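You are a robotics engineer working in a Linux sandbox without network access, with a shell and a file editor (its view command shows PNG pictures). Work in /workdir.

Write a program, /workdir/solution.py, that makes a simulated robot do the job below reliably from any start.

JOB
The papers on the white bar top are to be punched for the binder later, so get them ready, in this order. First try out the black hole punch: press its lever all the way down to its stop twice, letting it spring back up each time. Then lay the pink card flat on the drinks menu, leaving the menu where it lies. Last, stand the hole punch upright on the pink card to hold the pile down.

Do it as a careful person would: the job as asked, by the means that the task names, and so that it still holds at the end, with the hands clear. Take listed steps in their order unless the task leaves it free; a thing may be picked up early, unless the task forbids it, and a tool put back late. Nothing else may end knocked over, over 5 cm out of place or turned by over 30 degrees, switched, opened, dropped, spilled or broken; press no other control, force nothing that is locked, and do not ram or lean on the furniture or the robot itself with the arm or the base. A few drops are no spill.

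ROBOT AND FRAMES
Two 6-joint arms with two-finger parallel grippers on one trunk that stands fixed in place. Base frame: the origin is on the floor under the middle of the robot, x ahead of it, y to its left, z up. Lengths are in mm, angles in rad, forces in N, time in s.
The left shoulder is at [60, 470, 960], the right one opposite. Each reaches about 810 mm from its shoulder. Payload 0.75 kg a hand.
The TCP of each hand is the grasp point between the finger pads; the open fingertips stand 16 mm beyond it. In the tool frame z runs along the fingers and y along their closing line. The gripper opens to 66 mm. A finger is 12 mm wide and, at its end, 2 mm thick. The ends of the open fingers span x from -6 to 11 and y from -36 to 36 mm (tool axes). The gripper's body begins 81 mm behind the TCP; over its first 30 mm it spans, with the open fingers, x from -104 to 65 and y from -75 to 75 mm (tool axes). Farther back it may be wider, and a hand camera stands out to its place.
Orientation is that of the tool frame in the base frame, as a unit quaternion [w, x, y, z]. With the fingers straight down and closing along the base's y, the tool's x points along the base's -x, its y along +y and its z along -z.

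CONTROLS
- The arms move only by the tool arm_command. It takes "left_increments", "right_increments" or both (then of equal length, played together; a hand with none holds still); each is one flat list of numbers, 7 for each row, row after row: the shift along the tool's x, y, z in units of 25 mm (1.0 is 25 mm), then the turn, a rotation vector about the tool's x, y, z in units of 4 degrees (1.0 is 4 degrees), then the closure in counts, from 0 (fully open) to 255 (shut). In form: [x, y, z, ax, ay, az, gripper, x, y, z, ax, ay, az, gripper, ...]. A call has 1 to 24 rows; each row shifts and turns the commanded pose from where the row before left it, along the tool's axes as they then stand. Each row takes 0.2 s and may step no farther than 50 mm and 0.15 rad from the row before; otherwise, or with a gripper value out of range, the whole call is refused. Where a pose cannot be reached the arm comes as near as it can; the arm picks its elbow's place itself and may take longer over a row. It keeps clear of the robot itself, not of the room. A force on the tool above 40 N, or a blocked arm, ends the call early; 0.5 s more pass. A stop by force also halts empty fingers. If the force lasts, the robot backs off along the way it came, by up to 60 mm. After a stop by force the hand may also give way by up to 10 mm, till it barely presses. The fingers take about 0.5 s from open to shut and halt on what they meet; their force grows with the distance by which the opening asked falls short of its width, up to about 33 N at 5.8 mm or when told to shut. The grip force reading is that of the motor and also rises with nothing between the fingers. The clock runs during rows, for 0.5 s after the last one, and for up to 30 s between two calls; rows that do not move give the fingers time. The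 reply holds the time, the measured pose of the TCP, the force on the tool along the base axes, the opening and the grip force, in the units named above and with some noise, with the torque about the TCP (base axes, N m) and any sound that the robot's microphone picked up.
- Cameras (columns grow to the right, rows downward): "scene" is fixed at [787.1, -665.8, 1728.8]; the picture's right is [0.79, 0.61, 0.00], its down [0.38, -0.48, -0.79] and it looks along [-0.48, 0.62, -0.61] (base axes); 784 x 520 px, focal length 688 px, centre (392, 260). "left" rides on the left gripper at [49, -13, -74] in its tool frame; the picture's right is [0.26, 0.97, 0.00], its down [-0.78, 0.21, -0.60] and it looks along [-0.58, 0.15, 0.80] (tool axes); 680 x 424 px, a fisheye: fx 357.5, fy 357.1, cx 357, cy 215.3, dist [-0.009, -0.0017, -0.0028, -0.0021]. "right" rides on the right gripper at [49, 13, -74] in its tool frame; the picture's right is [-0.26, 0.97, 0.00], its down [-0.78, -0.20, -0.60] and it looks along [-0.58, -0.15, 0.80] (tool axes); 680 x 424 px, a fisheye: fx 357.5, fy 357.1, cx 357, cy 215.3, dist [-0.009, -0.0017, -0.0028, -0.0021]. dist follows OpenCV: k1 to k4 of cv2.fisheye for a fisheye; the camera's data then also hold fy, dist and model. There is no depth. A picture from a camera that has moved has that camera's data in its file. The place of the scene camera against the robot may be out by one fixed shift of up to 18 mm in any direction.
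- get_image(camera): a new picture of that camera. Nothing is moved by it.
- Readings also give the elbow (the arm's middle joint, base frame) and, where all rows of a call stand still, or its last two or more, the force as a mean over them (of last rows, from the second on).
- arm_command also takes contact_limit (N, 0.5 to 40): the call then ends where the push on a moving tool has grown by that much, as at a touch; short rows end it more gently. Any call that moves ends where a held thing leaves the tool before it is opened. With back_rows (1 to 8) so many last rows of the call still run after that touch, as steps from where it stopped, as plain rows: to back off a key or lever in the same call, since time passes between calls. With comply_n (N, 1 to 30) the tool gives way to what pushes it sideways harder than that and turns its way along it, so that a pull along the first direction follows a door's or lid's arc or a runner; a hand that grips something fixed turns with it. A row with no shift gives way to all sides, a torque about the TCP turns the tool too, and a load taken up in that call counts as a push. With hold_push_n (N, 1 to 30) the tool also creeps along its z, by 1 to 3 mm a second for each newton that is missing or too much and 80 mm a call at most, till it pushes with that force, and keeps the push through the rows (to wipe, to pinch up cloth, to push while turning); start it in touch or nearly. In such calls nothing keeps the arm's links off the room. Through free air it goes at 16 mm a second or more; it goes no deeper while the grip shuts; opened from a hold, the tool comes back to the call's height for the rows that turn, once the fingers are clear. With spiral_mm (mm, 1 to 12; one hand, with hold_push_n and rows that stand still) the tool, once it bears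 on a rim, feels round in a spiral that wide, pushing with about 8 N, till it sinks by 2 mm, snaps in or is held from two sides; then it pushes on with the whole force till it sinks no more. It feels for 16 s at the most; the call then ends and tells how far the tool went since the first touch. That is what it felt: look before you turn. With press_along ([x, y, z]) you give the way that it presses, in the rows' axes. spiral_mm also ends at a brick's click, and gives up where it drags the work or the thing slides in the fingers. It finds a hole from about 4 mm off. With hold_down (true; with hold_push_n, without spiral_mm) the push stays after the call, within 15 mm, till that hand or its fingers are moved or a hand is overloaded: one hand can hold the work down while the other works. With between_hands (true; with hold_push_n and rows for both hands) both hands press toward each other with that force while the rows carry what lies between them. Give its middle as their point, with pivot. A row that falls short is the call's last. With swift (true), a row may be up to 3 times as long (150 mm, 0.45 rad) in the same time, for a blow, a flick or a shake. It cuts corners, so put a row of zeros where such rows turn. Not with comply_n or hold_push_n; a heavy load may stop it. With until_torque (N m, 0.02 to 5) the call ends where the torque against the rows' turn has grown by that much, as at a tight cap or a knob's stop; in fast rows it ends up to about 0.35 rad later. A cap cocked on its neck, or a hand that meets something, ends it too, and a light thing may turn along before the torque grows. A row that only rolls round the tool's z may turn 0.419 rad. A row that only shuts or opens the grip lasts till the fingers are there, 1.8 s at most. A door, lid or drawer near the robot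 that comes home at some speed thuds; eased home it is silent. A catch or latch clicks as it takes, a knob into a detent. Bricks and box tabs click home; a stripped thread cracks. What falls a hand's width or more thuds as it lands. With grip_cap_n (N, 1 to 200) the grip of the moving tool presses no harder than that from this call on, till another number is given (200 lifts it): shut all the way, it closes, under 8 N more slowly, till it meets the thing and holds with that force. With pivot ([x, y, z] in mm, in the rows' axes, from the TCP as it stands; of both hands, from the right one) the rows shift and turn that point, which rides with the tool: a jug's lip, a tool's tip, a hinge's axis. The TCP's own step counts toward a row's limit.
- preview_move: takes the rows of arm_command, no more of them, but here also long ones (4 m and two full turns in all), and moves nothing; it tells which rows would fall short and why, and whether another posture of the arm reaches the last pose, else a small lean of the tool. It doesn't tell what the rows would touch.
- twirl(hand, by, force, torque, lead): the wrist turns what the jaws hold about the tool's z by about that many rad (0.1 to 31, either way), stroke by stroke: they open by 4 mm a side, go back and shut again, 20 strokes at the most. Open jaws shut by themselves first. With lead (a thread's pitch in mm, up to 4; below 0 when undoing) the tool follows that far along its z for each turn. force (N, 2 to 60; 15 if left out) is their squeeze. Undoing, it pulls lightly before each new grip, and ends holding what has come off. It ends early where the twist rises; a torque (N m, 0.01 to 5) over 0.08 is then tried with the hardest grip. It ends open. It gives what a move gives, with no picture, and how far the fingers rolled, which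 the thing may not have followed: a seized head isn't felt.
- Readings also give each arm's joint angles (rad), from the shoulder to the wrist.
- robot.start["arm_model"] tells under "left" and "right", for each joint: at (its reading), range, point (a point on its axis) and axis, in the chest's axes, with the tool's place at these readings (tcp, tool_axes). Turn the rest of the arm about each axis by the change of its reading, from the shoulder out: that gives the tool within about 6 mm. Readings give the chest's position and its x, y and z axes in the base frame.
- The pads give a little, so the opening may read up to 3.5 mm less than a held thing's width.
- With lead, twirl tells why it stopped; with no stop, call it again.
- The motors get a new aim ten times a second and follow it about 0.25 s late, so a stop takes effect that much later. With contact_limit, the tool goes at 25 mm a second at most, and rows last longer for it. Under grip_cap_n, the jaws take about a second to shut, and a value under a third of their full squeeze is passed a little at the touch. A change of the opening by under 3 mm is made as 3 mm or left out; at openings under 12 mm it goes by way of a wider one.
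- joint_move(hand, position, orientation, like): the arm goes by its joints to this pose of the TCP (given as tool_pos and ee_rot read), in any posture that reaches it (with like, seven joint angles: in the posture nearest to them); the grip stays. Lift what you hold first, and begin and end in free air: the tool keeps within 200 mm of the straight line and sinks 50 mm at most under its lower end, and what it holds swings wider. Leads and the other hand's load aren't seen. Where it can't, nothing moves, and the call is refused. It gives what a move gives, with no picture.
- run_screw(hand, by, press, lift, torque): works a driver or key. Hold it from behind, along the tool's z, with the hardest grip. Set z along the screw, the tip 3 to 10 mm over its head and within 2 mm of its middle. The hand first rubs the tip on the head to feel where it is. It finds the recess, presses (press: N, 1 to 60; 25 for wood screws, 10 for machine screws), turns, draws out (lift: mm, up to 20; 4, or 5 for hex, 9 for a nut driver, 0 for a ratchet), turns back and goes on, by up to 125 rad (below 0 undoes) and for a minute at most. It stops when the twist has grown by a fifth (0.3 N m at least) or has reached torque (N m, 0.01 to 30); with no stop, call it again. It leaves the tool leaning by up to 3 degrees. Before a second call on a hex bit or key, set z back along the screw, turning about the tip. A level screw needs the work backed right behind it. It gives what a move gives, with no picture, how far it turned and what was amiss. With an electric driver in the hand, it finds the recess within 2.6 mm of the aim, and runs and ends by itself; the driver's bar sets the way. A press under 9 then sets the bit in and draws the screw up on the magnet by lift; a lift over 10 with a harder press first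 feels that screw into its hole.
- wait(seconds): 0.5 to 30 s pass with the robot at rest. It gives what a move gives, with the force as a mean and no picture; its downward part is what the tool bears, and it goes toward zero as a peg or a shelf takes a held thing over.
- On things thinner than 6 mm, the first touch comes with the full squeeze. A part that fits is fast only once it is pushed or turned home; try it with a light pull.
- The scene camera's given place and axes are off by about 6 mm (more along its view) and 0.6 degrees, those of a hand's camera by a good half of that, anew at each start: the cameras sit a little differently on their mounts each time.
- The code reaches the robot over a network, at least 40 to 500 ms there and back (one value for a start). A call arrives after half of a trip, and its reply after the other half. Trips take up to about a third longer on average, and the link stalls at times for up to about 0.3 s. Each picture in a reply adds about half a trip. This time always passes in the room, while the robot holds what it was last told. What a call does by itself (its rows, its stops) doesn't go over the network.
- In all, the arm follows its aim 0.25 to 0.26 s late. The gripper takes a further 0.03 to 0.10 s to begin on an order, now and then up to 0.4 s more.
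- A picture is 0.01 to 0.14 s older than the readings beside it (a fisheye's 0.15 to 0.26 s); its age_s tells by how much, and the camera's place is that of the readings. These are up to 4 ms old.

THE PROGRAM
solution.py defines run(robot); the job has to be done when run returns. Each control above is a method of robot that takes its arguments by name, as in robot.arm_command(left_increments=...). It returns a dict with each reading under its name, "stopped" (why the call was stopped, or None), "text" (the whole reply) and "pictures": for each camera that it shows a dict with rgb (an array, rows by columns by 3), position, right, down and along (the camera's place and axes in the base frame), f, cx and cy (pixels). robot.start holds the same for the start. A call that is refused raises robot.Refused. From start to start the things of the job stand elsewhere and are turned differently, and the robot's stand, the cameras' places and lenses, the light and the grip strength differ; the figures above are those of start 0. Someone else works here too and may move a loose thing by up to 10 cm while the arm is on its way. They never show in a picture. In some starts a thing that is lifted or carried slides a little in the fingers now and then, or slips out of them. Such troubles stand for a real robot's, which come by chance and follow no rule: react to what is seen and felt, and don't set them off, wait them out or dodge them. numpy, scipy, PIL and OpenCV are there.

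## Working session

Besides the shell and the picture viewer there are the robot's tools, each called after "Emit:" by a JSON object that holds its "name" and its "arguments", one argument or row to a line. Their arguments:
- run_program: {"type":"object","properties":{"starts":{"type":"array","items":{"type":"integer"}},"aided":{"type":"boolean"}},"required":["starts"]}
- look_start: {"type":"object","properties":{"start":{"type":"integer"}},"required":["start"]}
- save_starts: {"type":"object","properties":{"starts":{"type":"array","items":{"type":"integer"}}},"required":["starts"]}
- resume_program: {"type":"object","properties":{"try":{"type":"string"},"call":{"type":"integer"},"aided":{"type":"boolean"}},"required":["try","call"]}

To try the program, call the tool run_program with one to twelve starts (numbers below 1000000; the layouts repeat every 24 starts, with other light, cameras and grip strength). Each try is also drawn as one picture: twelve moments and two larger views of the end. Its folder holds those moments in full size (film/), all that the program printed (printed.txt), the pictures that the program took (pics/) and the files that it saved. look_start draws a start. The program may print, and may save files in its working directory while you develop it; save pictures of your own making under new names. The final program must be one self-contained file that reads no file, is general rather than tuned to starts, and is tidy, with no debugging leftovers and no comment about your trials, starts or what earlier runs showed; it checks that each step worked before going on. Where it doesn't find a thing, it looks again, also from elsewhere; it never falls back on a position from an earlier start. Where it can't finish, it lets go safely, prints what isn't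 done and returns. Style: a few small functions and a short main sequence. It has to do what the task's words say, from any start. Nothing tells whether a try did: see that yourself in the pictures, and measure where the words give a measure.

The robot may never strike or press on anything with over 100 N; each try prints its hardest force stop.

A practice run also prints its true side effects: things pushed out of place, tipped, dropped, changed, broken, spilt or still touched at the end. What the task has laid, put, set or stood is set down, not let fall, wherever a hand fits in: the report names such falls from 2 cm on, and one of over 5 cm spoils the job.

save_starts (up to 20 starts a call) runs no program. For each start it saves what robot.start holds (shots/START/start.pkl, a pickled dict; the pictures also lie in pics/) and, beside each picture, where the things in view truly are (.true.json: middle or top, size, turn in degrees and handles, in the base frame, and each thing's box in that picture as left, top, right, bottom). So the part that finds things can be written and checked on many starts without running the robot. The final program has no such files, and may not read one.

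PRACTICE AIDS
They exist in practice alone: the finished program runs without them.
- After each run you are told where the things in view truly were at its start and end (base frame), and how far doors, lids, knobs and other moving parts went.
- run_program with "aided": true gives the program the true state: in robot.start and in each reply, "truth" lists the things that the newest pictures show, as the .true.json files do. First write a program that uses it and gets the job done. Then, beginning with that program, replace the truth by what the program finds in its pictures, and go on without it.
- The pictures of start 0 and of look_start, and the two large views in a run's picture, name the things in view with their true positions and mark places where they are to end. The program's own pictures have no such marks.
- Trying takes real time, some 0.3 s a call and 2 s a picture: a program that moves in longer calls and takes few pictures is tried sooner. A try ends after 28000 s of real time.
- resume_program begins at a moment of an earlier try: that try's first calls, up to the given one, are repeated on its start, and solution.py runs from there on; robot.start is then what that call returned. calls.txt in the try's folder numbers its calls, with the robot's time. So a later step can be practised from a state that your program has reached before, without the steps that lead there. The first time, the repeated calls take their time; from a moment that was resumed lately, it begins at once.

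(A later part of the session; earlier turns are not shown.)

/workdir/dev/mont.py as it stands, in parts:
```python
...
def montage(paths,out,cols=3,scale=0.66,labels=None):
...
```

```bash
cd /workdir/dev; cat src/50_motion.py devhooks.py e3.py build.sh; cat vis0.py mont.py t_scene.py
```

```text
# ------------------------------------------------------------------------------------------ motion

class Trouble(Exception):
    """A step cannot be done."""


def aimed(azimuth, dip, roll):
    """The tool turned so that it points along the azimuth and down by dip. At roll 0 the fingers close level."""
    return turn("z", azimuth) @ turn("y", np.pi / 2 + dip) @ turn("z", roll)


def between(a, b, step, turn_step=3 * DEG):
    """The poses on the straight way from a to b, without a."""
    twist = unnudge(inverse(a) @ b)
    count = int(max(np.linalg.norm(twist[:3]) / step, np.linalg.norm(twist[3:]) / turn_step)) + 1
    return [a @ nudge(twist * (i + 1) / count) for i in range(count)]


def surface_points(parts):
    return np.vstack([np.unique(np.linspace(part[:, None], part[None], 3).reshape(-1, 3), axis=0) for part in parts])


class Arm:
    """Moves one arm to true poses, making up for its offsets, its sag and its friction."""
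    FRICTION = np.array([0.15, 0.9, 0.3, 0.15, 0.2, 0.2]) * DEG
    BODY = surface_points(gripper_parts(0)[2:])
    FINGERS = {opening: surface_points(gripper_parts(opening)[:2]) for opening in (0, 66)}

    def __init__(self, world, side):
        self.world, self.side, self.linkage = world, side, world.linkages[side]
        self.home = self.goal = world.reading(side)
        self.sag = self.lead = self.FRICTION * [0, 1, 0, 0, 0, 0]
        self.aim = self.goal
        self.opening = 66
        self.mount = inverse(self.linkage.pose(self.home)) @ Picture(world.readings["pictures"][side]).given

    @property
    def pose(self):
        """Where the tool was last sent."""
        return self.linkage.pose(self.goal + self.world[self.side])

    def bearing(self, point):
        return np.arctan2(*(point[:2] - self.linkage.shoulder[:2])[::-1])

    def clearance(self, q, fingers=66, punch=True):
        """The least distance of the arm from the bar and the punch. With fingers=None, they are left out."""
        points = self.BODY if fingers is None else np.vstack([self.BODY, self.FINGERS[fingers]])
        links = np.vstack(self.linkage.links(q))
        radii = np.r_[np.zeros(len(points)), np.full(len(links), 35)]
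        points = np.vstack([apply(self.linkage.pose(q), points), links])
        gaps = [np.column_stack([points[:, 2] - self.world.level, -self.world.inland(points)])]
        if punch and "punch" in self.world.found:
            local = apply(inverse(self.world.frame(self.world["punch"])), points)
            gaps += [np.maximum(part.min(0) - local, local - part.max(0)) for part in PUNCH]
        return min((np.linalg.norm(np.maximum(gap, 0), axis=1) + np.minimum(gap.max(1), 0) - radii).min() for gap in gaps)

    def plan(self, poses, margin=None, **checks):
        """The joint angles for a chain of poses, or None if it is out of reach or not clear by the margin."""
        path = []
        for pose in poses:
            path.append(self.linkage.solve(pose))
            if path[-1] is None or len(path) > 1 and np.abs(path[-1] - path[-2]).max() > 100 * DEG:
                return None
        return path if margin is None or all(self.clearance(q, **checks) >= margin for q in path) else None

    def follow(self, path, opening=None, **options):
        """Goes through true joint angles, one row each where the limits allow. Returns why it stopped, if it did."""
        openings = np.linspace(self.opening, self.opening if opening is None else opening, len(path) + 1)[1:]
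        rows = []
        for q, self.opening in zip(path, openings):
            goal = q - self.world[self.side]
            self.lead = np.clip(self.lead + 8 * (goal - self.goal), -self.FRICTION, self.FRICTION)
            aim = goal - self.sag + self.lead
            step = unnudge(inverse(self.linkage.pose(self.aim)) @ self.linkage.pose(aim))
            count = int(max(np.linalg.norm(step[:3]) / 40, np.linalg.norm(step[3:]) / 0.12)) + 1
            poses = [self.linkage.pose(part) for part in np.linspace(self.aim, aim, count + 1)]
            rows += [[*unnudge(inverse(a) @ b) / np.repeat([25, 4 * DEG], 3), 255 * (1 - self.opening / 66)]
                     for a, b in zip(poses, poses[1:])]
            self.goal, self.aim = goal, aim
        for first in range(0, len(rows), 24):
            increments = {self.side + "_increments": np.ravel(rows[first:first + 24]).tolist()}
            reply = self.world.readings = self.world.robot.arm_command(**increments, **options)
            if reply["stopped"] or "out of reach" in reply["text"]:
                self.goal = self.aim = self.world.reading(self.side)
                return reply["stopped"] or "out of reach"
        return None

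    def settle(self, tolerance):
        """In free air: learns the sag, and corrects until the tool is within the tolerance of its goal."""
        for _ in range(4):
            miss = self.goal - self.world.reading(self.side)
            self.sag = self.sag - np.clip(miss, -2 * DEG, 2 * DEG)
            if np.linalg.norm((self.pose - self.world.tool(self.side))[:3, 3]) < tolerance:
                return
            self.lead = np.where(np.abs(miss) > 0.12 * DEG, np.sign(miss) * self.FRICTION, self.lead)
            self.follow([self.goal + self.world[self.side]])

    def line(self, *poses, step=10, **options):
        """Moves the tool along straight lines through the poses."""
        path = self.plan([pose for a, b in zip([self.pose, *poses], poses) for pose in between(a, b, step)])
        if path is None:
            raise Trouble(f"the {self.side} arm cannot follow its line")
        return self.follow(path, **options)

    def travel(self, q, opening=None, tolerance=np.inf):
        """Goes through free air to true joint angles, leaning the shoulder back as far as is needed to stay clear."""
        here = self.goal + self.world[self.side]
        margin = min(45, self.clearance(here), self.clearance(q)) - 5
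        for lean in np.arange(0, 50, 7) * DEG:
            corners = [here, here - [0, lean, 0, 0, 0, 0], q - [0, lean, 0, 0, 0, 0], q]
            path = [part for a, b in zip(corners, corners[1:]) if np.any(a != b)
                    for part in np.linspace(a, b, int(np.abs(b - a).max() / 0.1) + 2)[1:]] or [q]
            if all(self.clearance(part) >= margin for part in path):
                stopped = self.follow(path + [q], opening)
                if stopped:
                    raise Trouble(f"the {self.side} arm was stopped on its way: {stopped}")
                return self.settle(tolerance)
        raise Trouble(f"the {self.side} arm has no clear way")

    def park(self):
        self.travel(self.home + self.world[self.side] - [0, 8 * DEG, 0, 0, 0, 0], opening=66)

    def look(self, point, roll=None):
        """Points the hand camera at a spot on the bar, as steeply as the reach allows, and takes a picture."""
        target = np.r_[point[:2], self.world.level]
        sight = unit(self.mount[:3, 2] - 0.2 * self.mount[:3, 1])
        here, options = self.goal + self.world[self.side], []
        rolls = np.arange(-150, 151, 30) * DEG if roll is None else roll + np.array([-20, 0, 20]) * DEG
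        for swing, dip, spin, distance in product(np.arange(-45, 46, 15) * DEG, np.arange(20, 91, 10) * DEG, rolls,
                                                  (230, 270, 320, 380)):
            pose = aimed(self.bearing(target) + swing, dip, spin)
            ray = pose[:3, :3] @ sight
            pose[:3, 3] = target - distance * ray - pose[:3, :3] @ self.mount[:3, 3]
            q = self.linkage.solve(pose) if ray[2] < -0.55 else None
            if q is not None:
                options.append((np.arccos(-ray[2]) / DEG + distance / 5 + np.abs(q - here).max() / DEG / 8, q))
        for _, q in sorted(options, key=lambda option: option[0]):
            if self.clearance(q) > 50:
                self.travel(q, opening=66)
                return self.world.see(self.side)
        return set()

# ---- development hooks
import pickle,time as _time,traceback
np.set_printoptions(suppress=True,linewidth=220,precision=1)
NAMES={'punch':'hole punch','card':'booking card','menu':'laminated drinks menu'}
class Spy:
    def __init__(s,r): s.r=r;s.start=r.start;s.Refused=r.Refused;s.log=[];s.truth={t['name']:t for t in r.start.get('truth',[])};s.n=0
    def __getattr__(s,n):
        def f(**k):
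            out=getattr(s.r,n)(**k);s.n+=1;s.log.append((n,k,out))
            s.truth.update({t['name']:t for t in out.get('truth',[])})
            if out.get('stopped'): print('   !! stopped',s.n,out['stopped'])
            return out
        return f
def report(w,tag):
    T=w.robot.truth;o=[]
    for n in NAMES:
        if NAMES[n] in T and n in w.found:
            t=T[NAMES[n]];e=w[n]-[*t['centre'][:2],t['yaw']*DEG];e[2]=wrap(e[2],np.pi if n=='card' else 2*np.pi)/DEG;o.append(f'{n} err {e}')
    print(f'[{w.robot.n}]',tag,*o,'bar',w['bar'][[0,2]]/[1,DEG],'level',round(w.level,1))
def status(a,tag=''):
    w=a.world;r=w.readings;h=a.side
    print(f'[{w.robot.n}] t={r["time_s"]}',tag,h,'goal',a.pose[:3,3],'miss',(w.tool(h)-a.pose)[:3,3],'dq',(w.reading(h)-a.goal)/DEG,'sag',a.sag/DEG,'q',(w.joints(h)/DEG).round(),'F',r[h+'_ft_force'],'w',r[h+'_width'],r[h+'_grasp_force'])
_see=World.see
def see(w,camera,data=None):
    Q={};f=World.fit
    def fit(*a):
        r=f(w,*a);Q.update({k:v for k,v in getattr(w,'quality',{}).items() if k not in Q});return r
    w.fit=fit;w.quality={}
    r=_see(w,camera,data);del w.fit;report(w,f'see {camera} {sorted(r)} {Q}');return r
World.see=see
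def wrap_run(body):
    def run(robot):
        spy=Spy(robot)
        try: body(spy)
        except Exception: traceback.print_exc(file=__import__('sys').stdout)
        finally: pickle.dump((robot.start,spy.log),open('log.pkl','wb'))
    return run
def body(robot):
    w=World(robot);L=Arm(w,'left')
    w.see('scene',robot.start['pictures']['scene'])
    t=robot.truth['hole punch'];P=np.array([*t['centre'][:2],t['yaw']*DEG])
    if 'punch' not in w.found: w.expect('punch',P,[20,20,.05]);w.found.add('punch')
    for tg,roll in (('menu',-140),('menu',-60),('punch',30),('menu',70),('menu',150)):
        L.look(w[tg],roll*DEG);status(L,'look')
    F=w.frame(P)
    for az,dip,roll,d,z in [(0,35,0,170,60),(0,25,0,150,70),(-25,35,0,170,55),(20,25,0,160,35),(0,0,90,150,45),(0,5,-90,150,60)]:
        T=aimed(az*DEG,dip*DEG,roll*DEG);look=T[:3,:3]@L.mount[:3,2]
        if roll: T=aimed(az*DEG-np.arctan2(look[1],look[0])*0.7,dip*DEG,roll*DEG)
        T[:3,3]=[P[0]-(d+60)*np.cos(az*DEG),P[1]-(d+60)*np.sin(az*DEG),w.level+z]-T[:3,:3]@L.mount[:3,3]
        q=L.linkage.solve(T)
        if q is None or L.clearance(q)<15: print('skip',az,dip,roll,None if q is None else L.clearance(q));continue
        L.travel(q,tolerance=2);status(L,'side');robot.get_image(camera='left')
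    L.park();status(L)
    for o in (40,20,0):
        L.follow([L.goal+w['left']]*4,opening=o);status(L,f'open {o}');robot.get_image(camera='left')
run=wrap_run(body)
#!/bin/bash
cd /workdir/dev; cat src/*.py > sol.py
import numpy as np, cv2, pickle, json
from scipy.optimize import least_squares
from kin import *
class Cam:
    def __init__(s,pic):
        s.rgb=pic['rgb'];s.p=np.array(pic['position'],float)
        s.R=Rot.from_matrix(np.column_stack([pic['right'],pic['down'],pic['along']])).as_matrix()
        s.f=np.array([pic['f'],pic.get('fy',pic['f'])]);s.c=np.array([pic['cx'],pic['cy']])-0.5
        s.k=pic.get('dist')
    def warp(s,t): k=s.k;t2=t*t;return t*(1+t2*(k[0]+t2*(k[1]+t2*(k[2]+t2*k[3]))))
    def project(s,P,p=None,R=None):
        v=(P-(s.p if p is None else p))@(s.R if R is None else R)
        if s.k is None: return v[...,:2]/np.maximum(v[...,2:],1e-3)*s.f+s.c
        r=np.maximum(np.hypot(v[...,0],v[...,1]),1e-9)
        return v[...,:2]*(s.warp(np.minimum(np.arctan2(r,v[...,2]),1.5))/r)[...,None]*s.f+s.c
    def rays(s,uv):
        m=(uv-s.c)/s.f
        if s.k is None: return np.concatenate([m,np.ones_like(m[...,:1])],-1)
        r=np.maximum(np.linalg.norm(m,axis=-1,keepdims=True),1e-9);t=r.copy()
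        for _ in range(6): t+=r-s.warp(t)
        return np.concatenate([m/r*np.sin(t),np.cos(t)],-1)
def hit(p,R,rays,z):
    d=rays@R.T;return p[:2]+d[...,:2]*((z-p[2])/np.minimum(d[...,2],-0.05))[...,None]
def pinkness(rgb):
    f=cv2.GaussianBlur(rgb.astype(np.float32),(0,0),0.8)+8
    return np.log(f[...,0]/f[...,1]),np.log(f[...,2]/f[...,1])
def truth(i):
    T={}
    for c in ['scene','left','right']:
        for t in json.load(open(f'/workdir/shots/{i}/pics/000_{c}.true.json'))['things']: T.setdefault(t['name'],t)
    return T
def start(i): return pickle.load(open(f'/workdir/shots/{i}/start.pkl','rb'))
def ortho(cam,x0=250,x1=850,y0=-650,y1=550,z=1035,res=2):
    X,Y=np.meshgrid(np.arange(x0,x1,res),np.arange(y0,y1,res),indexing='ij')
    uv=cam.project(np.stack([X,Y,np.full(X.shape,z)],-1).astype(float)).astype(np.float32)
    return cv2.remap(cam.rgb,uv[...,0],uv[...,1],cv2.INTER_LINEAR)
import sys,cv2,numpy as np
def montage(paths,out,cols=3,scale=0.66,labels=None):
    ims=[]
    for k,p in enumerate(paths):
        im=cv2.imread(p) if isinstance(p,str) else p
        im=cv2.resize(im,None,fx=scale,fy=scale,interpolation=cv2.INTER_AREA if scale<1 else cv2.INTER_CUBIC)
        cv2.putText(im,str(labels[k] if labels else k),(5,18),0,0.6,(0,255,255),2)
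        ims.append(im)
    h=max(i.shape[0] for i in ims);w=max(i.shape[1] for i in ims)
    rows=(len(ims)+cols-1)//cols
    M=np.zeros((rows*h,cols*w,3),np.uint8)
    for k,i in enumerate(ims):
        M[k//cols*h:k//cols*h+i.shape[0],k%cols*w:k%cols*w+i.shape[1]]=i
    cv2.imwrite(out,M)
if __name__=='__main__':
    montage(sys.argv[4:],sys.argv[1],int(sys.argv[2]),float(sys.argv[3]),[p.split('/')[-1] for p in sys.argv[4:]])
import sys,time,types,glob,os
import sol
from sol import *
from vis0 import start,truth
np.set_printoptions(suppress=True,linewidth=200,precision=1)
NAMES={'punch':'hole punch','card':'booking card','menu':'laminated drinks menu'}
def err(w,T,n):
    t=T[NAMES[n]];e=w[n]-[*t['centre'][:2],t['yaw']*DEG];e[2]=wrap(e[2],np.pi if n=='card' else 2*np.pi)/DEG;return e
if __name__=='__main__':
  for i in (map(int,sys.argv[1:]) if sys.argv[1:] else sorted(int(os.path.basename(d)) for d in glob.glob('../shots/*'))):
    s=start(i);T=truth(i);w=World(types.SimpleNamespace(start=s));t=time.time()
    Q={};f=w.fit
    def fit(*a):
        r=f(*a);Q.update({k:v for k,v in w.quality.items() if k not in Q});return r
    w.fit=fit;w.quality={}
    seen=w.see('scene',s['pictures']['scene'])
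    print(i,*[f'{n} {err(w,T,n)}' if n in seen else n.upper()+' MISSING' for n in NAMES],'bar',w['bar'][[0,2]]/[1,DEG],Q,round(time.time()-t,1))
```

```bash
cd /workdir/runs; ls; ls 005_start8 005_start8/pics; cat 005_start8/printed.txt; cd ../dev; python -c "
from mont import *
import glob
p=sorted(glob.glob('../runs/005_start8/pics/*left.png'))
print(p)
montage(p[6:],'/tmp/m.png',3,0.9,[x.split('/')[-1] for x in p[6:]])"
```

```text
003_start0
004_start17
004_start6
005_start11
005_start8
005_start8:
calls.txt
film
film.png
log.pkl
pics
printed.txt
solution.py

005_start8/pics:
000_left.json
000_left.png
000_right.json
000_right.png
000_scene.json
000_scene.png
003_left.json
003_left.png
005_left.json
005_left.png
008_left.json
008_left.png
010_left.json
010_left.png
013_left.json
013_left.png
021_left.json
021_left.png
024_left.json
024_left.png
028_left.json
028_left.png
033_left.json
033_left.png
036_left.json
036_left.png
042_left.json
042_left.png
050_left.json
050_left.png
052_left.json
052_left.png
054_left.json
054_left.png
[0] see scene ['card', 'menu', 'punch'] {'punch': (31, 47), 'card': (58, 58), 'menu': (100, 120), 'bar': (119, 146)} punch err [ 4.5 -2.6 90.4] card err [10.6  1.7 -0.4] menu err [11.   2.   0.3] bar [343.5   0.1] level 1037.4
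[2] see left ['menu'] {'menu': (62, 89), 'bar': (21, 21)} punch err [-12.4  -9.5  90.5] card err [-5.5 -5.3 -0.2] menu err [-5.2 -4.6  0.6] bar [326.3   0.2] level 1037.4
[2] t=6.1 look left goal [ 426.1   81.8 1175.4] miss [-0.4  0.8 -0.3] dq [ 0.2 -0.2  0.2 -0.7  0.1  0.1] sag [ 0.2  0.7  0.2 -0.7  0.1  0.1] q [ 40.  27.  34.  18.  94. 128.] F [-16.8, 14.4, -14.6] w 66.0 0.0
[4] see left [] {'menu': (34, 69)} punch err [-12.4  -9.5  90.5] card err [-5.5 -5.3 -0.2] menu err [-5.2 -4.6  0.6] bar [326.3   0.2] level 1037.4
[4] t=10.7 look left goal [ 353.6   53.6 1163.7] miss [-1.2 -2.3 -5. ] dq [ 0.2  1.1 -1.   0.2  1.  -0.2] sag [ 0.4  1.8 -0.8 -0.5  1.1 -0. ] q [56. 25. 36. -2. 99. 85.] F [4.2, -5.7, -3.5] w 66.0 0.1
[6] see left ['menu'] {'menu': (58, 63)} punch err [ -9.8 -16.3  90.8] card err [ -0.4 -11.9   0.1] menu err [ -1.5 -11.1   1.1] bar [330.5   0.5] level 1033.6
[6] t=13.5 look left goal [ 311.1  254.3 1202.3] miss [-1.9  1.   4.4] dq [ 0.1 -1.2  0.5 -0.1 -1.   0.3] sag [ 0.5  0.6 -0.3 -0.5  0.1  0.3] q [ 41.  -1.  61.  -1. 116.  44.] F [10.6, -11.2, 12.1] w 66.0 0.1
[8] see left ['card', 'menu'] {'card': (58, 58), 'menu': (76, 92)} punch err [-4.5 -8.9 90.8] card err [ 6.1 -4.6  0.3] menu err [ 4.1 -4.1  0.6] bar [336.    0.7] level 1031.7
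[8] t=17.9 look left goal [ 368.4  102.  1162. ] miss [ 1.6 -0.7 -2.8] dq [-0.   1.  -1.1 -0.3  0.9 -0.5] sag [ 0.5  1.6 -1.4 -0.8  1.  -0.2] q [ 57.  22.  42. -19. 103. -44.] F [-9.6, 14.2, -10.3] w 66.0 0.2
[10] see left ['card', 'menu'] {'card': (28, 28), 'menu': (66, 78), 'bar': (25, 25)} punch err [-4.7 -7.8 90.8] card err [ 6.4 -3.6  0.2] menu err [ 4.1 -3.2  0.5] bar [336.    0.7] level 1034.4
[10] t=22.1 look left goal [ 400.9   74.6 1167.8] miss [ 1.3 -0.4 -0.4] dq [-0.1  0.2 -0.3  0.1 -0.   0. ] sag [ 0.3  1.9 -1.7 -0.8  1.  -0.2] q [  58.   29.   32.  -24.  100. -124.] F [-12.0, 18.3, -15.1] w 66.0 0.1
[15] t=34.1 side left goal [ 239.9  301.1 1091. ] miss [ 0.2 -0.8 -0.4] dq [ 0.   0.1  0.1 -0.1 -0.1  0.1] sag [ 0.4  0.7 -0.  -0.4  0.4  0.4] q [ 85. -36. 132. -56.  82.  92.] F [0.3, 1.1, 5.8] w 66.0 0.0
[18] t=36.4 side left goal [ 259.2  301.1 1116.5] miss [ 0.5 -0.1 -0.5] dq [-0.2  0.1  0.1 -0.  -0.2 -0.4] sag [-0.1  0.8  0.2 -0.2 -0.1 -0.3] q [ 84. -36. 133. -66.  81.  94.] F [2.4, 6.1, -6.1] w 66.0 0.1
[21] t=40.9 side left goal [ 258.7  359.5 1086. ] miss [ 0.4 -0.6 -0.1] dq [ 0.1  0.1  0.  -0.2 -0.2  0.4] sag [ 0.4 -0.2  0.2 -0.9 -0.1  0.6] q [ 39. -60. 143. -17.  45.  21.] F [-6.4, 2.8, 4.9] w 66.0 0.0
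[25] t=48.2 side left goal [ 252.6  255.2 1081.5] miss [-0.3 -0.4  0.7] dq [ 0.1 -0.   0.  -0.2  0.1  0.4] sag [ 0.1  0.4  0.4 -0.3  0.1  0.2] q [ 85. -12. 122. -61.  95. 114.] F [2.3, -2.6, -7.3] w 66.0 0.0
[27] t=52.3 side left goal [ 259.2  275.9 1092.5] miss [ 0.  -0.7 -0.3] dq [-0.1  0.4 -0.3  0.1  0.2 -0.3] sag [ 0.   0.8  0.1 -0.1  0.3 -0.1] q [ 86.  -5. 130. -77. 108.  36.] F [2.5, -0.7, 4.2] w 66.0 0.1
[31] t=63.7 side left goal [ 258.   300.1 1074.8] miss [ 0.6 -0.1 -0.2] dq [-0.6 -0.   0.1 -0.4 -0.7  0.6] sag [-0.4 -0.1  0.2 -0.6 -0.3 -0. ] q [  77.  -51.  161. -100.   52. -158.] F [-4.4, 5.0, 7.0] w 66.0 0.0
[35] t=78.4  left goal [ 277.6  476.1 1190.2] miss [ 0.7 -4.8 -0.5] dq [ 0.5  0.4 -0.3  0.9  0.4  0.6] sag [ 0.1  0.4 -0.1  0.3  0.1  0.6] q [  2. -27.  90.  -2. 107.  -1.] F [-5.1, -0.7, -3.9] w 66.0 0.1
[36] t=80.1 open 40 left goal [ 277.6  476.1 1190.2] miss [ 1.5  0.8 -0.3] dq [-0.2  0.4 -0.3  0.   0.2 -0.2] sag [ 0.1  0.4 -0.1  0.3  0.1  0.6] q [  1. -27.  90.  -3. 107.  -1.] F [-1.0, -1.6, 0.6] w 39.7 0.0
[38] t=81.9 open 20 left goal [ 277.6  476.1 1190.2] miss [ 1.6  1.1 -0.2] dq [-0.3  0.4 -0.3  0.   0.1 -0.2] sag [ 0.1  0.4 -0.1  0.3  0.1  0.6] q [  1. -27.  90.  -3. 107.  -1.] F [0.5, -1.5, -0.3] w 19.8 0.1
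[40] t=84.3 open 0 left goal [ 277.6  476.1 1190.2] miss [ 1.7  0.6 -0.2] dq [-0.1  0.4 -0.3 -0.1  0.1 -0.1] sag [ 0.1  0.4 -0.1  0.3  0.1  0.6] q [  1. -27.  90.  -3. 107.  -1.] F [-1.0, -1.4, 0.0] w 0.0 24.8
['../runs/005_start8/pics/000_left.png', '../runs/005_start8/pics/003_left.png', '../runs/005_start8/pics/005_left.png', '../runs/005_start8/pics/008_left.png', '../runs/005_start8/pics/010_left.png', '../runs/005_start8/pics/013_left.png', '../runs/005_start8/pics/021_left.png', '../runs/005_start8/pics/024_left.png', '../runs/005_start8/pics/028_left.png', '../runs/005_start8/pics/033_left.png', '../runs/005_start8/pics/036_left.png', '../runs/005_start8/pics/042_left.png', '../runs/005_start8/pics/050_left.png', '../runs/005_start8/pics/052_left.png', '../runs/005_start8/pics/054_left.png']
```

View /tmp/m.png

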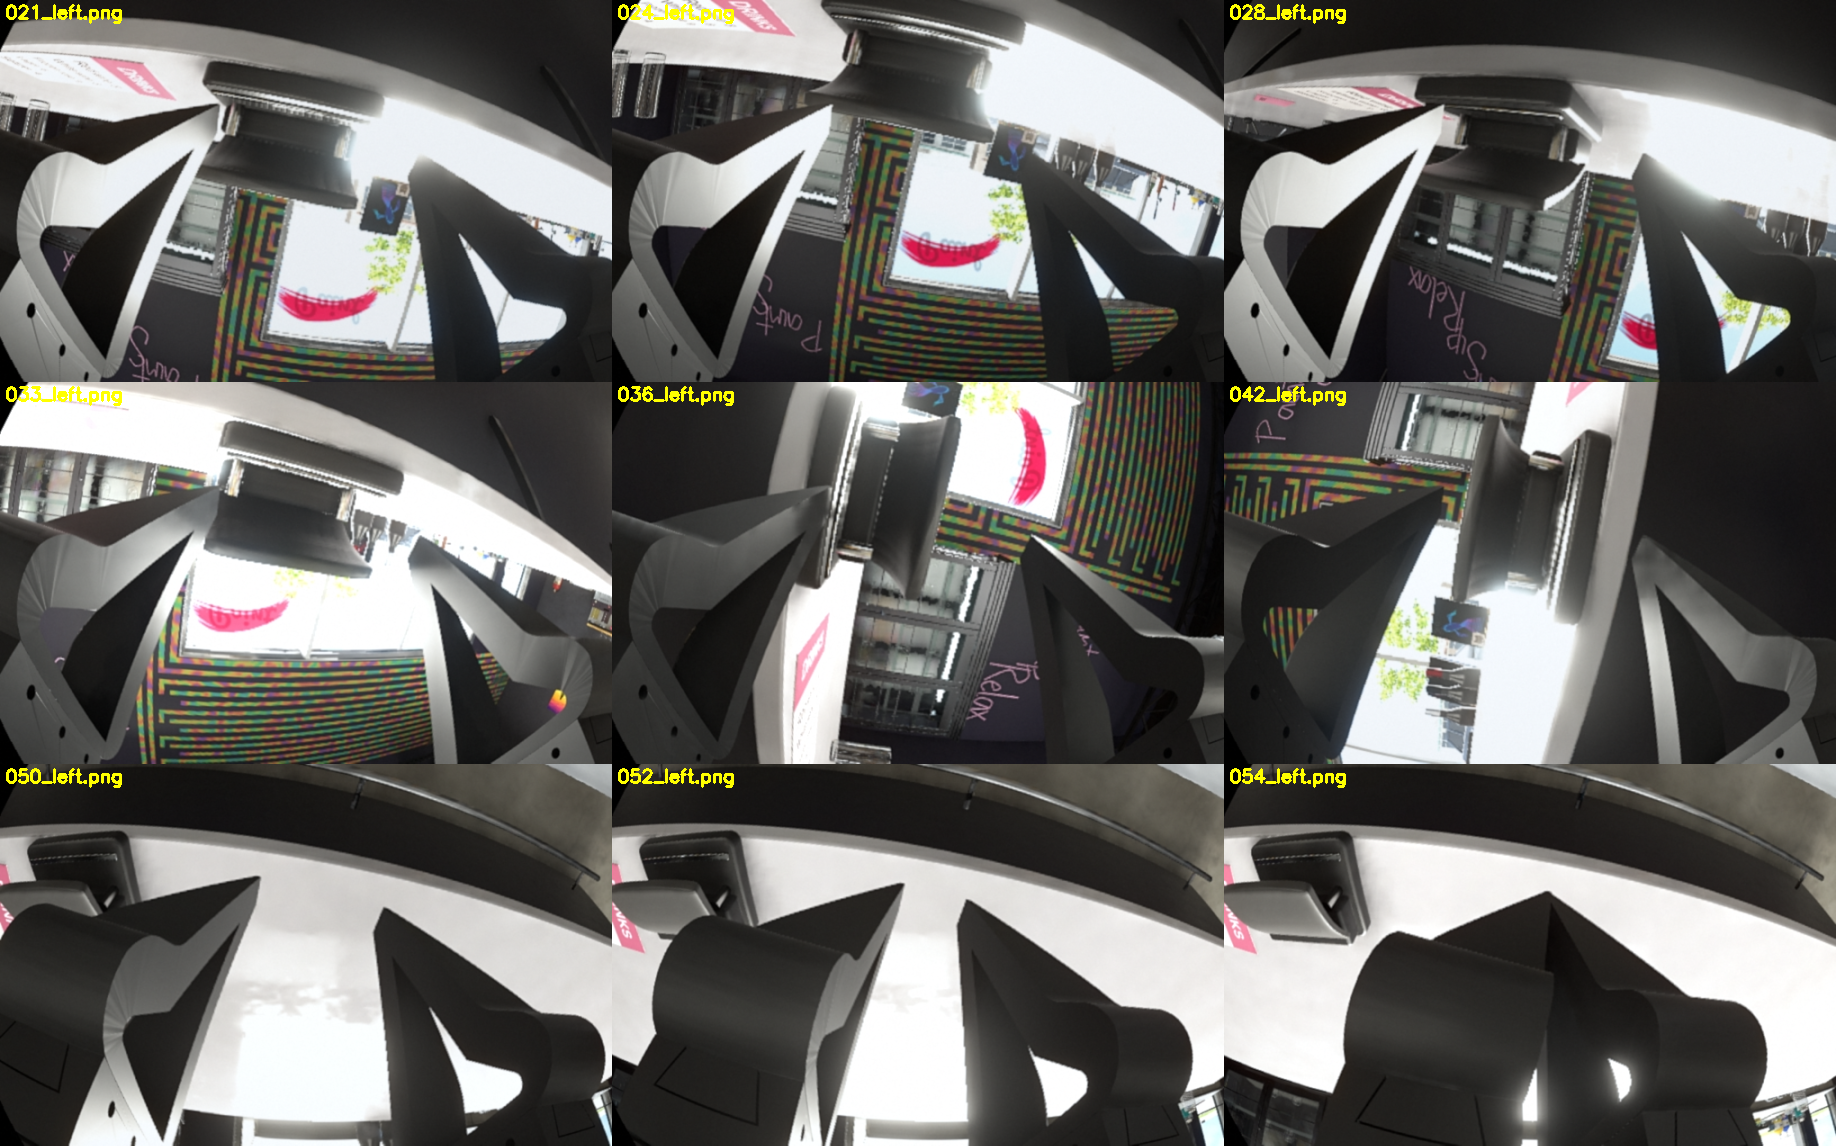

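```bash
cd /workdir/dev; cat ../runs/005_start11/printed.txt | cut -c1-260; python -c "
from mont import *
import glob
p=sorted(glob.glob('../runs/005_start11/pics/*left.png'))
montage(p[1:10],'/tmp/m.png',3,0.9,[x.split('/')[-1] for x in p[1:10]])"; cat carve.py an2.py
```

```text
[0] see scene ['card', 'menu'] {'card': (58, 58), 'menu': (100, 120), 'bar': (148, 157)} card err [-1.2  7.1  0.7] menu err [-3.1  6.2 -0.2] bar [328.    0.5] level 1039.7
[3] see left ['menu'] {'menu': (71, 87), 'bar': (7, 39)} punch err [0. 0. 0.] card err [3.4 5.2 0.6] menu err [ 1.9  4.5 -0.3] bar [333.1   0.4] level 1039.1
[3] t=8.9 look left goal [ 459.2   28.3 1180.4] miss [-1.9 -1.8  2.2] dq [ 0.5  0.2 -0.7 -0.9  0.3  0. ] sag [ 0.5  1.1 -0.7 -0.9  0.3  0. ] q [ 48.  28.  35.  -0.  75. 162.] F [-0.6, 1.5, 3.0] w 66.1 0.0
[5] see left ['menu'] {'menu': (72, 92), 'bar': (17, 19)} punch err [0. 0. 0.] card err [0.9 1.3 0.7] menu err [-0.7  0.8 -0.2] bar [329.4   0.5] level 1040.3
[5] t=14.1 look left goal [ 404.4   -3.6 1145.3] miss [ 1.8 -0.6 -6. ] dq [-0.2  0.6 -0.1  0.2  0.2 -0. ] sag [ 0.3  1.7 -0.8 -0.6  0.5 -0. ] q [ 59.  26.  47. -17.  71. 108.] F [10.0, -14.4, 4.8] w 66.1 0.1
[8] see left ['menu'] {'menu': (86, 94)} punch err [0. 0. 0.] card err [-0.6  0.8  0.8] menu err [-2.7  0.4 -0.1] bar [327.5   0.6] level 1040.7
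[8] t=21.7 look left goal [ 353.5  248.6 1172.9] miss [-3.   2.2  4.9] dq [-0.  -0.8  0.1  0.1  0.2  0. ] sag [ 0.3  0.9 -0.8 -0.5  0.7  0. ] q [ 37.   6.  60.   0. 114. -21.] F [1.0, -0.5, 5.5] w 66.1 0.0
[10] see left ['card', 'menu'] {'card': (58, 58), 'menu': (76, 100), 'bar': (28, 49)} punch err [0. 0. 0.] card err [-0.3  1.4  0.9] menu err [-1.7  0.7 -0.1] bar [328.5   0.4] level 1040.2
[10] t=26.7 look left goal [ 437.4   60.1 1149.1] miss [ 2.2 -1.6 -1.5] dq [-0.   0.5 -0.4 -0.2 -0.3 -0.4] sag [ 0.3  1.4 -1.2 -0.7  0.4 -0.4] q [ 53.  31.  32. -17.  91. -59.] F [-2.8, 3.7, 1.0] w 66.1 0.1
[12] see left ['card', 'menu'] {'card': (58, 58), 'menu': (68, 79), 'bar': (25, 37)} punch err [0. 0. 0.] card err [-0.4  2.8  1.1] menu err [-2.7  1.4 -0.2] bar [327.4   0.6] level 1041.2
[12] t=31.5 look left goal [ 464.    38.4 1170.8] miss [-1.1 -1.9 -7.2] dq [0.1 0.4 0.3 0.4 0.3 0.3] sag [ 0.4  1.8 -0.9 -0.3  0.7 -0.1] q [  51.   30.   35.  -12.   78. -153.] F [11.5, -13.8, 7.7] w 66.1 0.0
[16] t=44.9 side left goal [ 248.6  229.6 1098.2] miss [ 0.8  1.  -1.5] dq [-0.2  0.2  0.2 -0.   0.1 -0.3] sag [ 0.4  1.   0.2 -0.6  0.9  0.3] q [ 84. -21. 121. -56.  80.  94.] F [-2.5, 9.6, -5.9] w 66.1 0.0
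[18] t=46.4 side left goal [ 267.7  229.6 1123.8] miss [-0.5 -0.9 -0.5] dq [ 0.  -0.  -0.1  0.3 -0.3  0.2] sag [ 0.4  0.9  0.1 -0.3  0.6  0.5] q [ 84. -21. 121. -66.  80.  97.] F [-0.9, 0.0, 5.3] w 66.1 0.1
[22] t=51.0 side left goal [ 267.1  287.7 1093.2] miss [-0.2  0.4  1.8] dq [ 0.3 -0.3  0.  -0.5  0.1  0.7] sag [ 1.  -0.   0.2 -1.4  0.6  1.4] q [ 63. -46. 137. -42.  49.  55.] F [6.8, -5.8, 2.3] w 66.1 0.1
[25] t=55.3 side left goal [ 261.4  183.9 1088.8] miss [0.1 0.1 1.1] dq [-0.  -0.  -0.1 -0.1  0.2 -0.1] sag [ 0.2  0.8  0.1 -0.3  0.4 -0.1] q [ 85.   0. 106. -62.  96. 111.] F [1.2, -1.5, -8.1] w 66.1 0.1
[27] t=59.4 side left goal [ 267.8  204.5 1098.8] miss [ 1.4 -0.6 -0.6] dq [-0.2  0.3 -0.1 -0.1 -0.1 -0.1] sag [-0.1  1.1 -0.  -0.4  0.3 -0.2] q [ 85.   7. 114. -79. 108.  32.] F [1.1, 0.1, 3.0] w 66.1 0.1
[30] t=68.4 side left goal [ 266.6  229.5 1082.1] miss [-0.9  1.2  0.8] dq [ 0.3 -0.4  0.2  0.2  0.2 -0.2] sag [ 0.2  0.7  0.1 -0.3  0.5 -0.4] q [  80.  -31.  151. -104.   57. -148.] F [-1.9, -1.8, 5.8] w 66.1 0.0
[34] t=82.9  left goal [ 275.   465.2 1193.3] miss [-0.3 -0.3  3.5] dq [-0.3 -0.2 -0.5  0.4  0.   0.3] sag [-0.1  0.5 -0.4  0.1  0.5 -0.1] q [ -0. -28.  90.   2. 107.   2.] F [-6.0, -0.1, -8.0] w 66.1 0.2
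[35] t=84.6 open 40 left goal [ 275.   465.2 1193.3] miss [ 1.8 -0.5  2. ] dq [ 0.2  0.2 -0.5 -0.1 -0.1  0.6] sag [-0.1  0.5 -0.4  0.1  0.5 -0.1] q [  0. -27.  90.   1. 107.   2.] F [-1.1, -0.4, 0.3] w 40.0 0.0
[37] t=86.5 open 20 left goal [ 275.   465.2 1193.3] miss [ 1.4 -0.5  1.9] dq [ 0.2  0.2 -0.5 -0.1  0.   0.6] sag [-0.1  0.5 -0.4  0.1  0.5 -0.1] q [  0. -27.  90.   1. 107.   2.] F [-2.2, -0.2, -1.2] w 20.0 0.2
[39] t=89.1 open 0 left goal [ 275.   465.2 1193.3] miss [ 1.4 -0.5  1.9] dq [ 0.2  0.2 -0.5 -0.1  0.   0.6] sag [-0.1  0.5 -0.4  0.1  0.5 -0.1] q [  0. -27.  90.   1. 107.   2.] F [-1.8, 0.2, -1.7] w 0.0 24.5
from vis0 import *
from mont import *
O=pickle.load(open('/tmp/errs.pkl','rb'))
k=0;views=[]
for run,i in (('004_start6',6),('004_start17',17)):
    s,rec=pickle.load(open(f'../runs/{run}/rec.pkl','rb'));T=truth(i)
    for r in rec:
        o=O[k];k+=1
        if o['e']>1 or o['n']<40: continue
        cam=Cam(r['pictures'][r['hand']]);cam.p,cam.R=o['true']
        t=T['hole punch'];R=rz(np.radians(t['yaw']));c=np.array([*t['centre'][:2],1035])
        cam.p=R.T@(cam.p-c);cam.R=R.T@cam.R
        views.append((f"{i}{r['tag']}",cam))
pickle.dump(views,open('/tmp/views.pkl','wb'))
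ims=[];lab=[]
for n,cam in views:
    uv=cam.project(np.array([0,0,35.]));d=np.linalg.norm(cam.p-[0,0,35])
    if not(40<uv[0]<640 and 20<uv[1]<400) or d>330: continue
    z=(np.array([0,0,35])-cam.p)/d;x=np.cross(z,[0,0,1]);x/=np.linalg.norm(x);y=np.cross(z,x)
    g=np.arange(-100,100,.5);X,Y=np.meshgrid(g,g);P=np.array([0,0,35])+X[...,None]*x+Y[...,None]*y
    u=cam.project(P).astype(np.float32);im=cv2.remap(cam.rgb,u[...,0],u[...,1],cv2.INTER_CUBIC)[...,::-1]
    ims.append((255*(im/255.)**.6).astype(np.uint8));lab.append(n+' '+str(cam.p.round().astype(int)))
print(len(ims));montage(ims[:20],'/tmp/z.png',5,0.78,lab)
from vis0 import *
from mont import *
from scipy.ndimage import map_coordinates as mc
import sys
np.set_printoptions(suppress=True,linewidth=200,precision=1)
def seg(a,b,n):
    a=np.array(a,float);b=np.array(b,float);t=np.linspace(0.08,0.92,n)[:,None];d=(b-a)/np.linalg.norm(b-a)
    return a+(b-a)*t,np.tile([d[1],-d[0]],(n,1))
def rect(w,h0,h1):
    c=[(-w/2,h0),(w/2,h0),(w/2,h1),(-w/2,h1)]
    return [seg(c[i],c[(i+1)%4],12) for i in range(4)]
HD=46
def model(T):
    P=[];N=[];K=[]
    for name,parts in (('booking card',[(s,0) for s in rect(127,-38,38)]),('laminated drinks menu',[(s,0) for s in rect(140,105-HD,105)[1:]]+[(rect(140,-105,105-HD)[i],1) for i in (0,1,3)])):
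        t=T[name];R=rz(np.radians(t['yaw']));c=np.array(t['centre']);c[2]=1036.5 if 'card' in name else 1036
        for (p,n),k in parts:
            P.append(np.c_[p,0*p[:,0]]@R.T+c);N.append(np.c_[n,0*p[:,0]]@R.T);K+=[k]*len(p)
    return np.vstack(P),np.vstack(N),np.array(K)
def fit(cam,T,dbg=None):
    P,N,K=model(T);rg,bg=pinkness(cam.rgb);lum=np.log(cv2.GaussianBlur(cam.rgb.astype(np.float32).mean(2),(0,0),0.8)+8)
    pink=np.clip(rg-np.median(rg[lum>np.log(100)]),0,0.45)*(lum>np.log(70))
    pose=lambda x:(cam.p+x[:3],Rot.from_rotvec(x[3:]).as_matrix()@cam.R)
    S=lambda im,uv:mc(im,[uv[...,1],uv[...,0]],order=1,cval=0)
    best=None
    pb=cv2.GaussianBlur(pink,(0,0),2)
    for a in np.arange(-.14,.141,.02):
      for b in np.arange(-.14,.141,.02):
        for c in np.arange(-.12,.121,.04):
            x=np.r_[0,0,0,a,b,c];p,R=pose(x)
            sc=(S(pb,cam.project(P[K==0]-6*N[K==0],p,R))-S(pb,cam.project(P[K==0]+6*N[K==0],p,R))).sum()
            if best is None or sc>best[0]: best=(sc,x)
    x=best[1]
    for span in (14,8,5,3):
        p,R=pose(x);uv=cam.project(P,p,R);t=cam.project(P+np.cross([0,0,1],N),p,R)-uv;n=np.c_[t[:,1],-t[:,0]];n/=np.linalg.norm(n,axis=1)[:,None]
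        n*=np.sign(((cam.project(P+N,p,R)-uv)*n).sum(1))[:,None]
        s=np.arange(-span-1.5,span+1.51,.5);Q=uv[:,None]+n[:,None]*s[None,:,None]
        prof=np.where(K[:,None]==0,S(pink,Q),S(lum,Q));g=prof[:,:-6]-prof[:,6:];i=g.argmax(1);st=g.max(1)
        ok=(S(lum,Q).min(1)>np.log(70))&(st>np.where(K==0,.1,.04))
        w=np.maximum(g-0.6*st[:,None],0);off=(w*s[3:-3]).sum(1)/np.maximum(w.sum(1),1e-9)
        tgt=uv+n*off[:,None]
        r=least_squares(lambda x:np.r_[((cam.project(P[ok],*pose(x))-tgt[ok])*n[ok]).sum(1),x[:3]/30],x,loss='cauchy',f_scale=span/4,x_scale=[1,1,1,.003,.003,.003]);x=r.x
    im=cam.rgb[...,::-1].copy()
    for u,o in zip(cam.project(P,*pose(x)),ok): cv2.circle(im,tuple(u.round().astype(int)),2,(0,255,0) if o else (0,0,255),-1)
    return pose(x),ok.sum(),np.median(np.abs(r.fun)),im
if __name__=='__main__':
  out=[]
  for run,i in (('004_start6',6),('004_start17',17)):
    s,rec=pickle.load(open(f'../runs/{run}/rec.pkl','rb'));T=truth(i);ims=[];qp=None
    for r in rec:
        h=r['hand'];cam=Cam(r['pictures'][h]);(p,R),n,e,im=fit(cam,T);ims.append(im)
        tp=np.array(r['state'][h+'_tool_pos']);tR=q2R(r['state'][h+'_ee_rot'])
        D=R@cam.R.T;tp2=p+D@(tp-cam.p);tR2=D@tR
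        q=np.delete(r['state'][h+'_joint angles'],2)
        near=lambda L:min(L,key=lambda x:np.abs(x-q).sum()) if L else q*np.nan
        qt=near(ik(h,tp2,tR2));qm=near(ik(h,tp,tR));qc=near(ik(h,*r['cmd']))
        print(i,r['tag'].ljust(8),n,round(e,1),'dp',tp2-tp,'drot(w)',np.degrees(Rot.from_matrix(D).as_rotvec()),'drot(tool)',np.degrees(Rot.from_matrix(tR.T@tR2).as_rotvec()),'dq',np.degrees(qt-qm),'| q',np.degrees(q).round(),'| trk',np.degrees(qm-qc))
        out.append(dict(i=i,h=h,n=n,e=e,q=q,qt=qt,qm=qm,qc=qc,tp=tp,tR=tR,tp2=tp2,tR2=tR2,cam=(cam.p,cam.R),true=(p,R)))
    montage(ims,f'/tmp/z{i}.png',4,0.57)
  pickle.dump(out,open('/tmp/errs.pkl','wb'))
```

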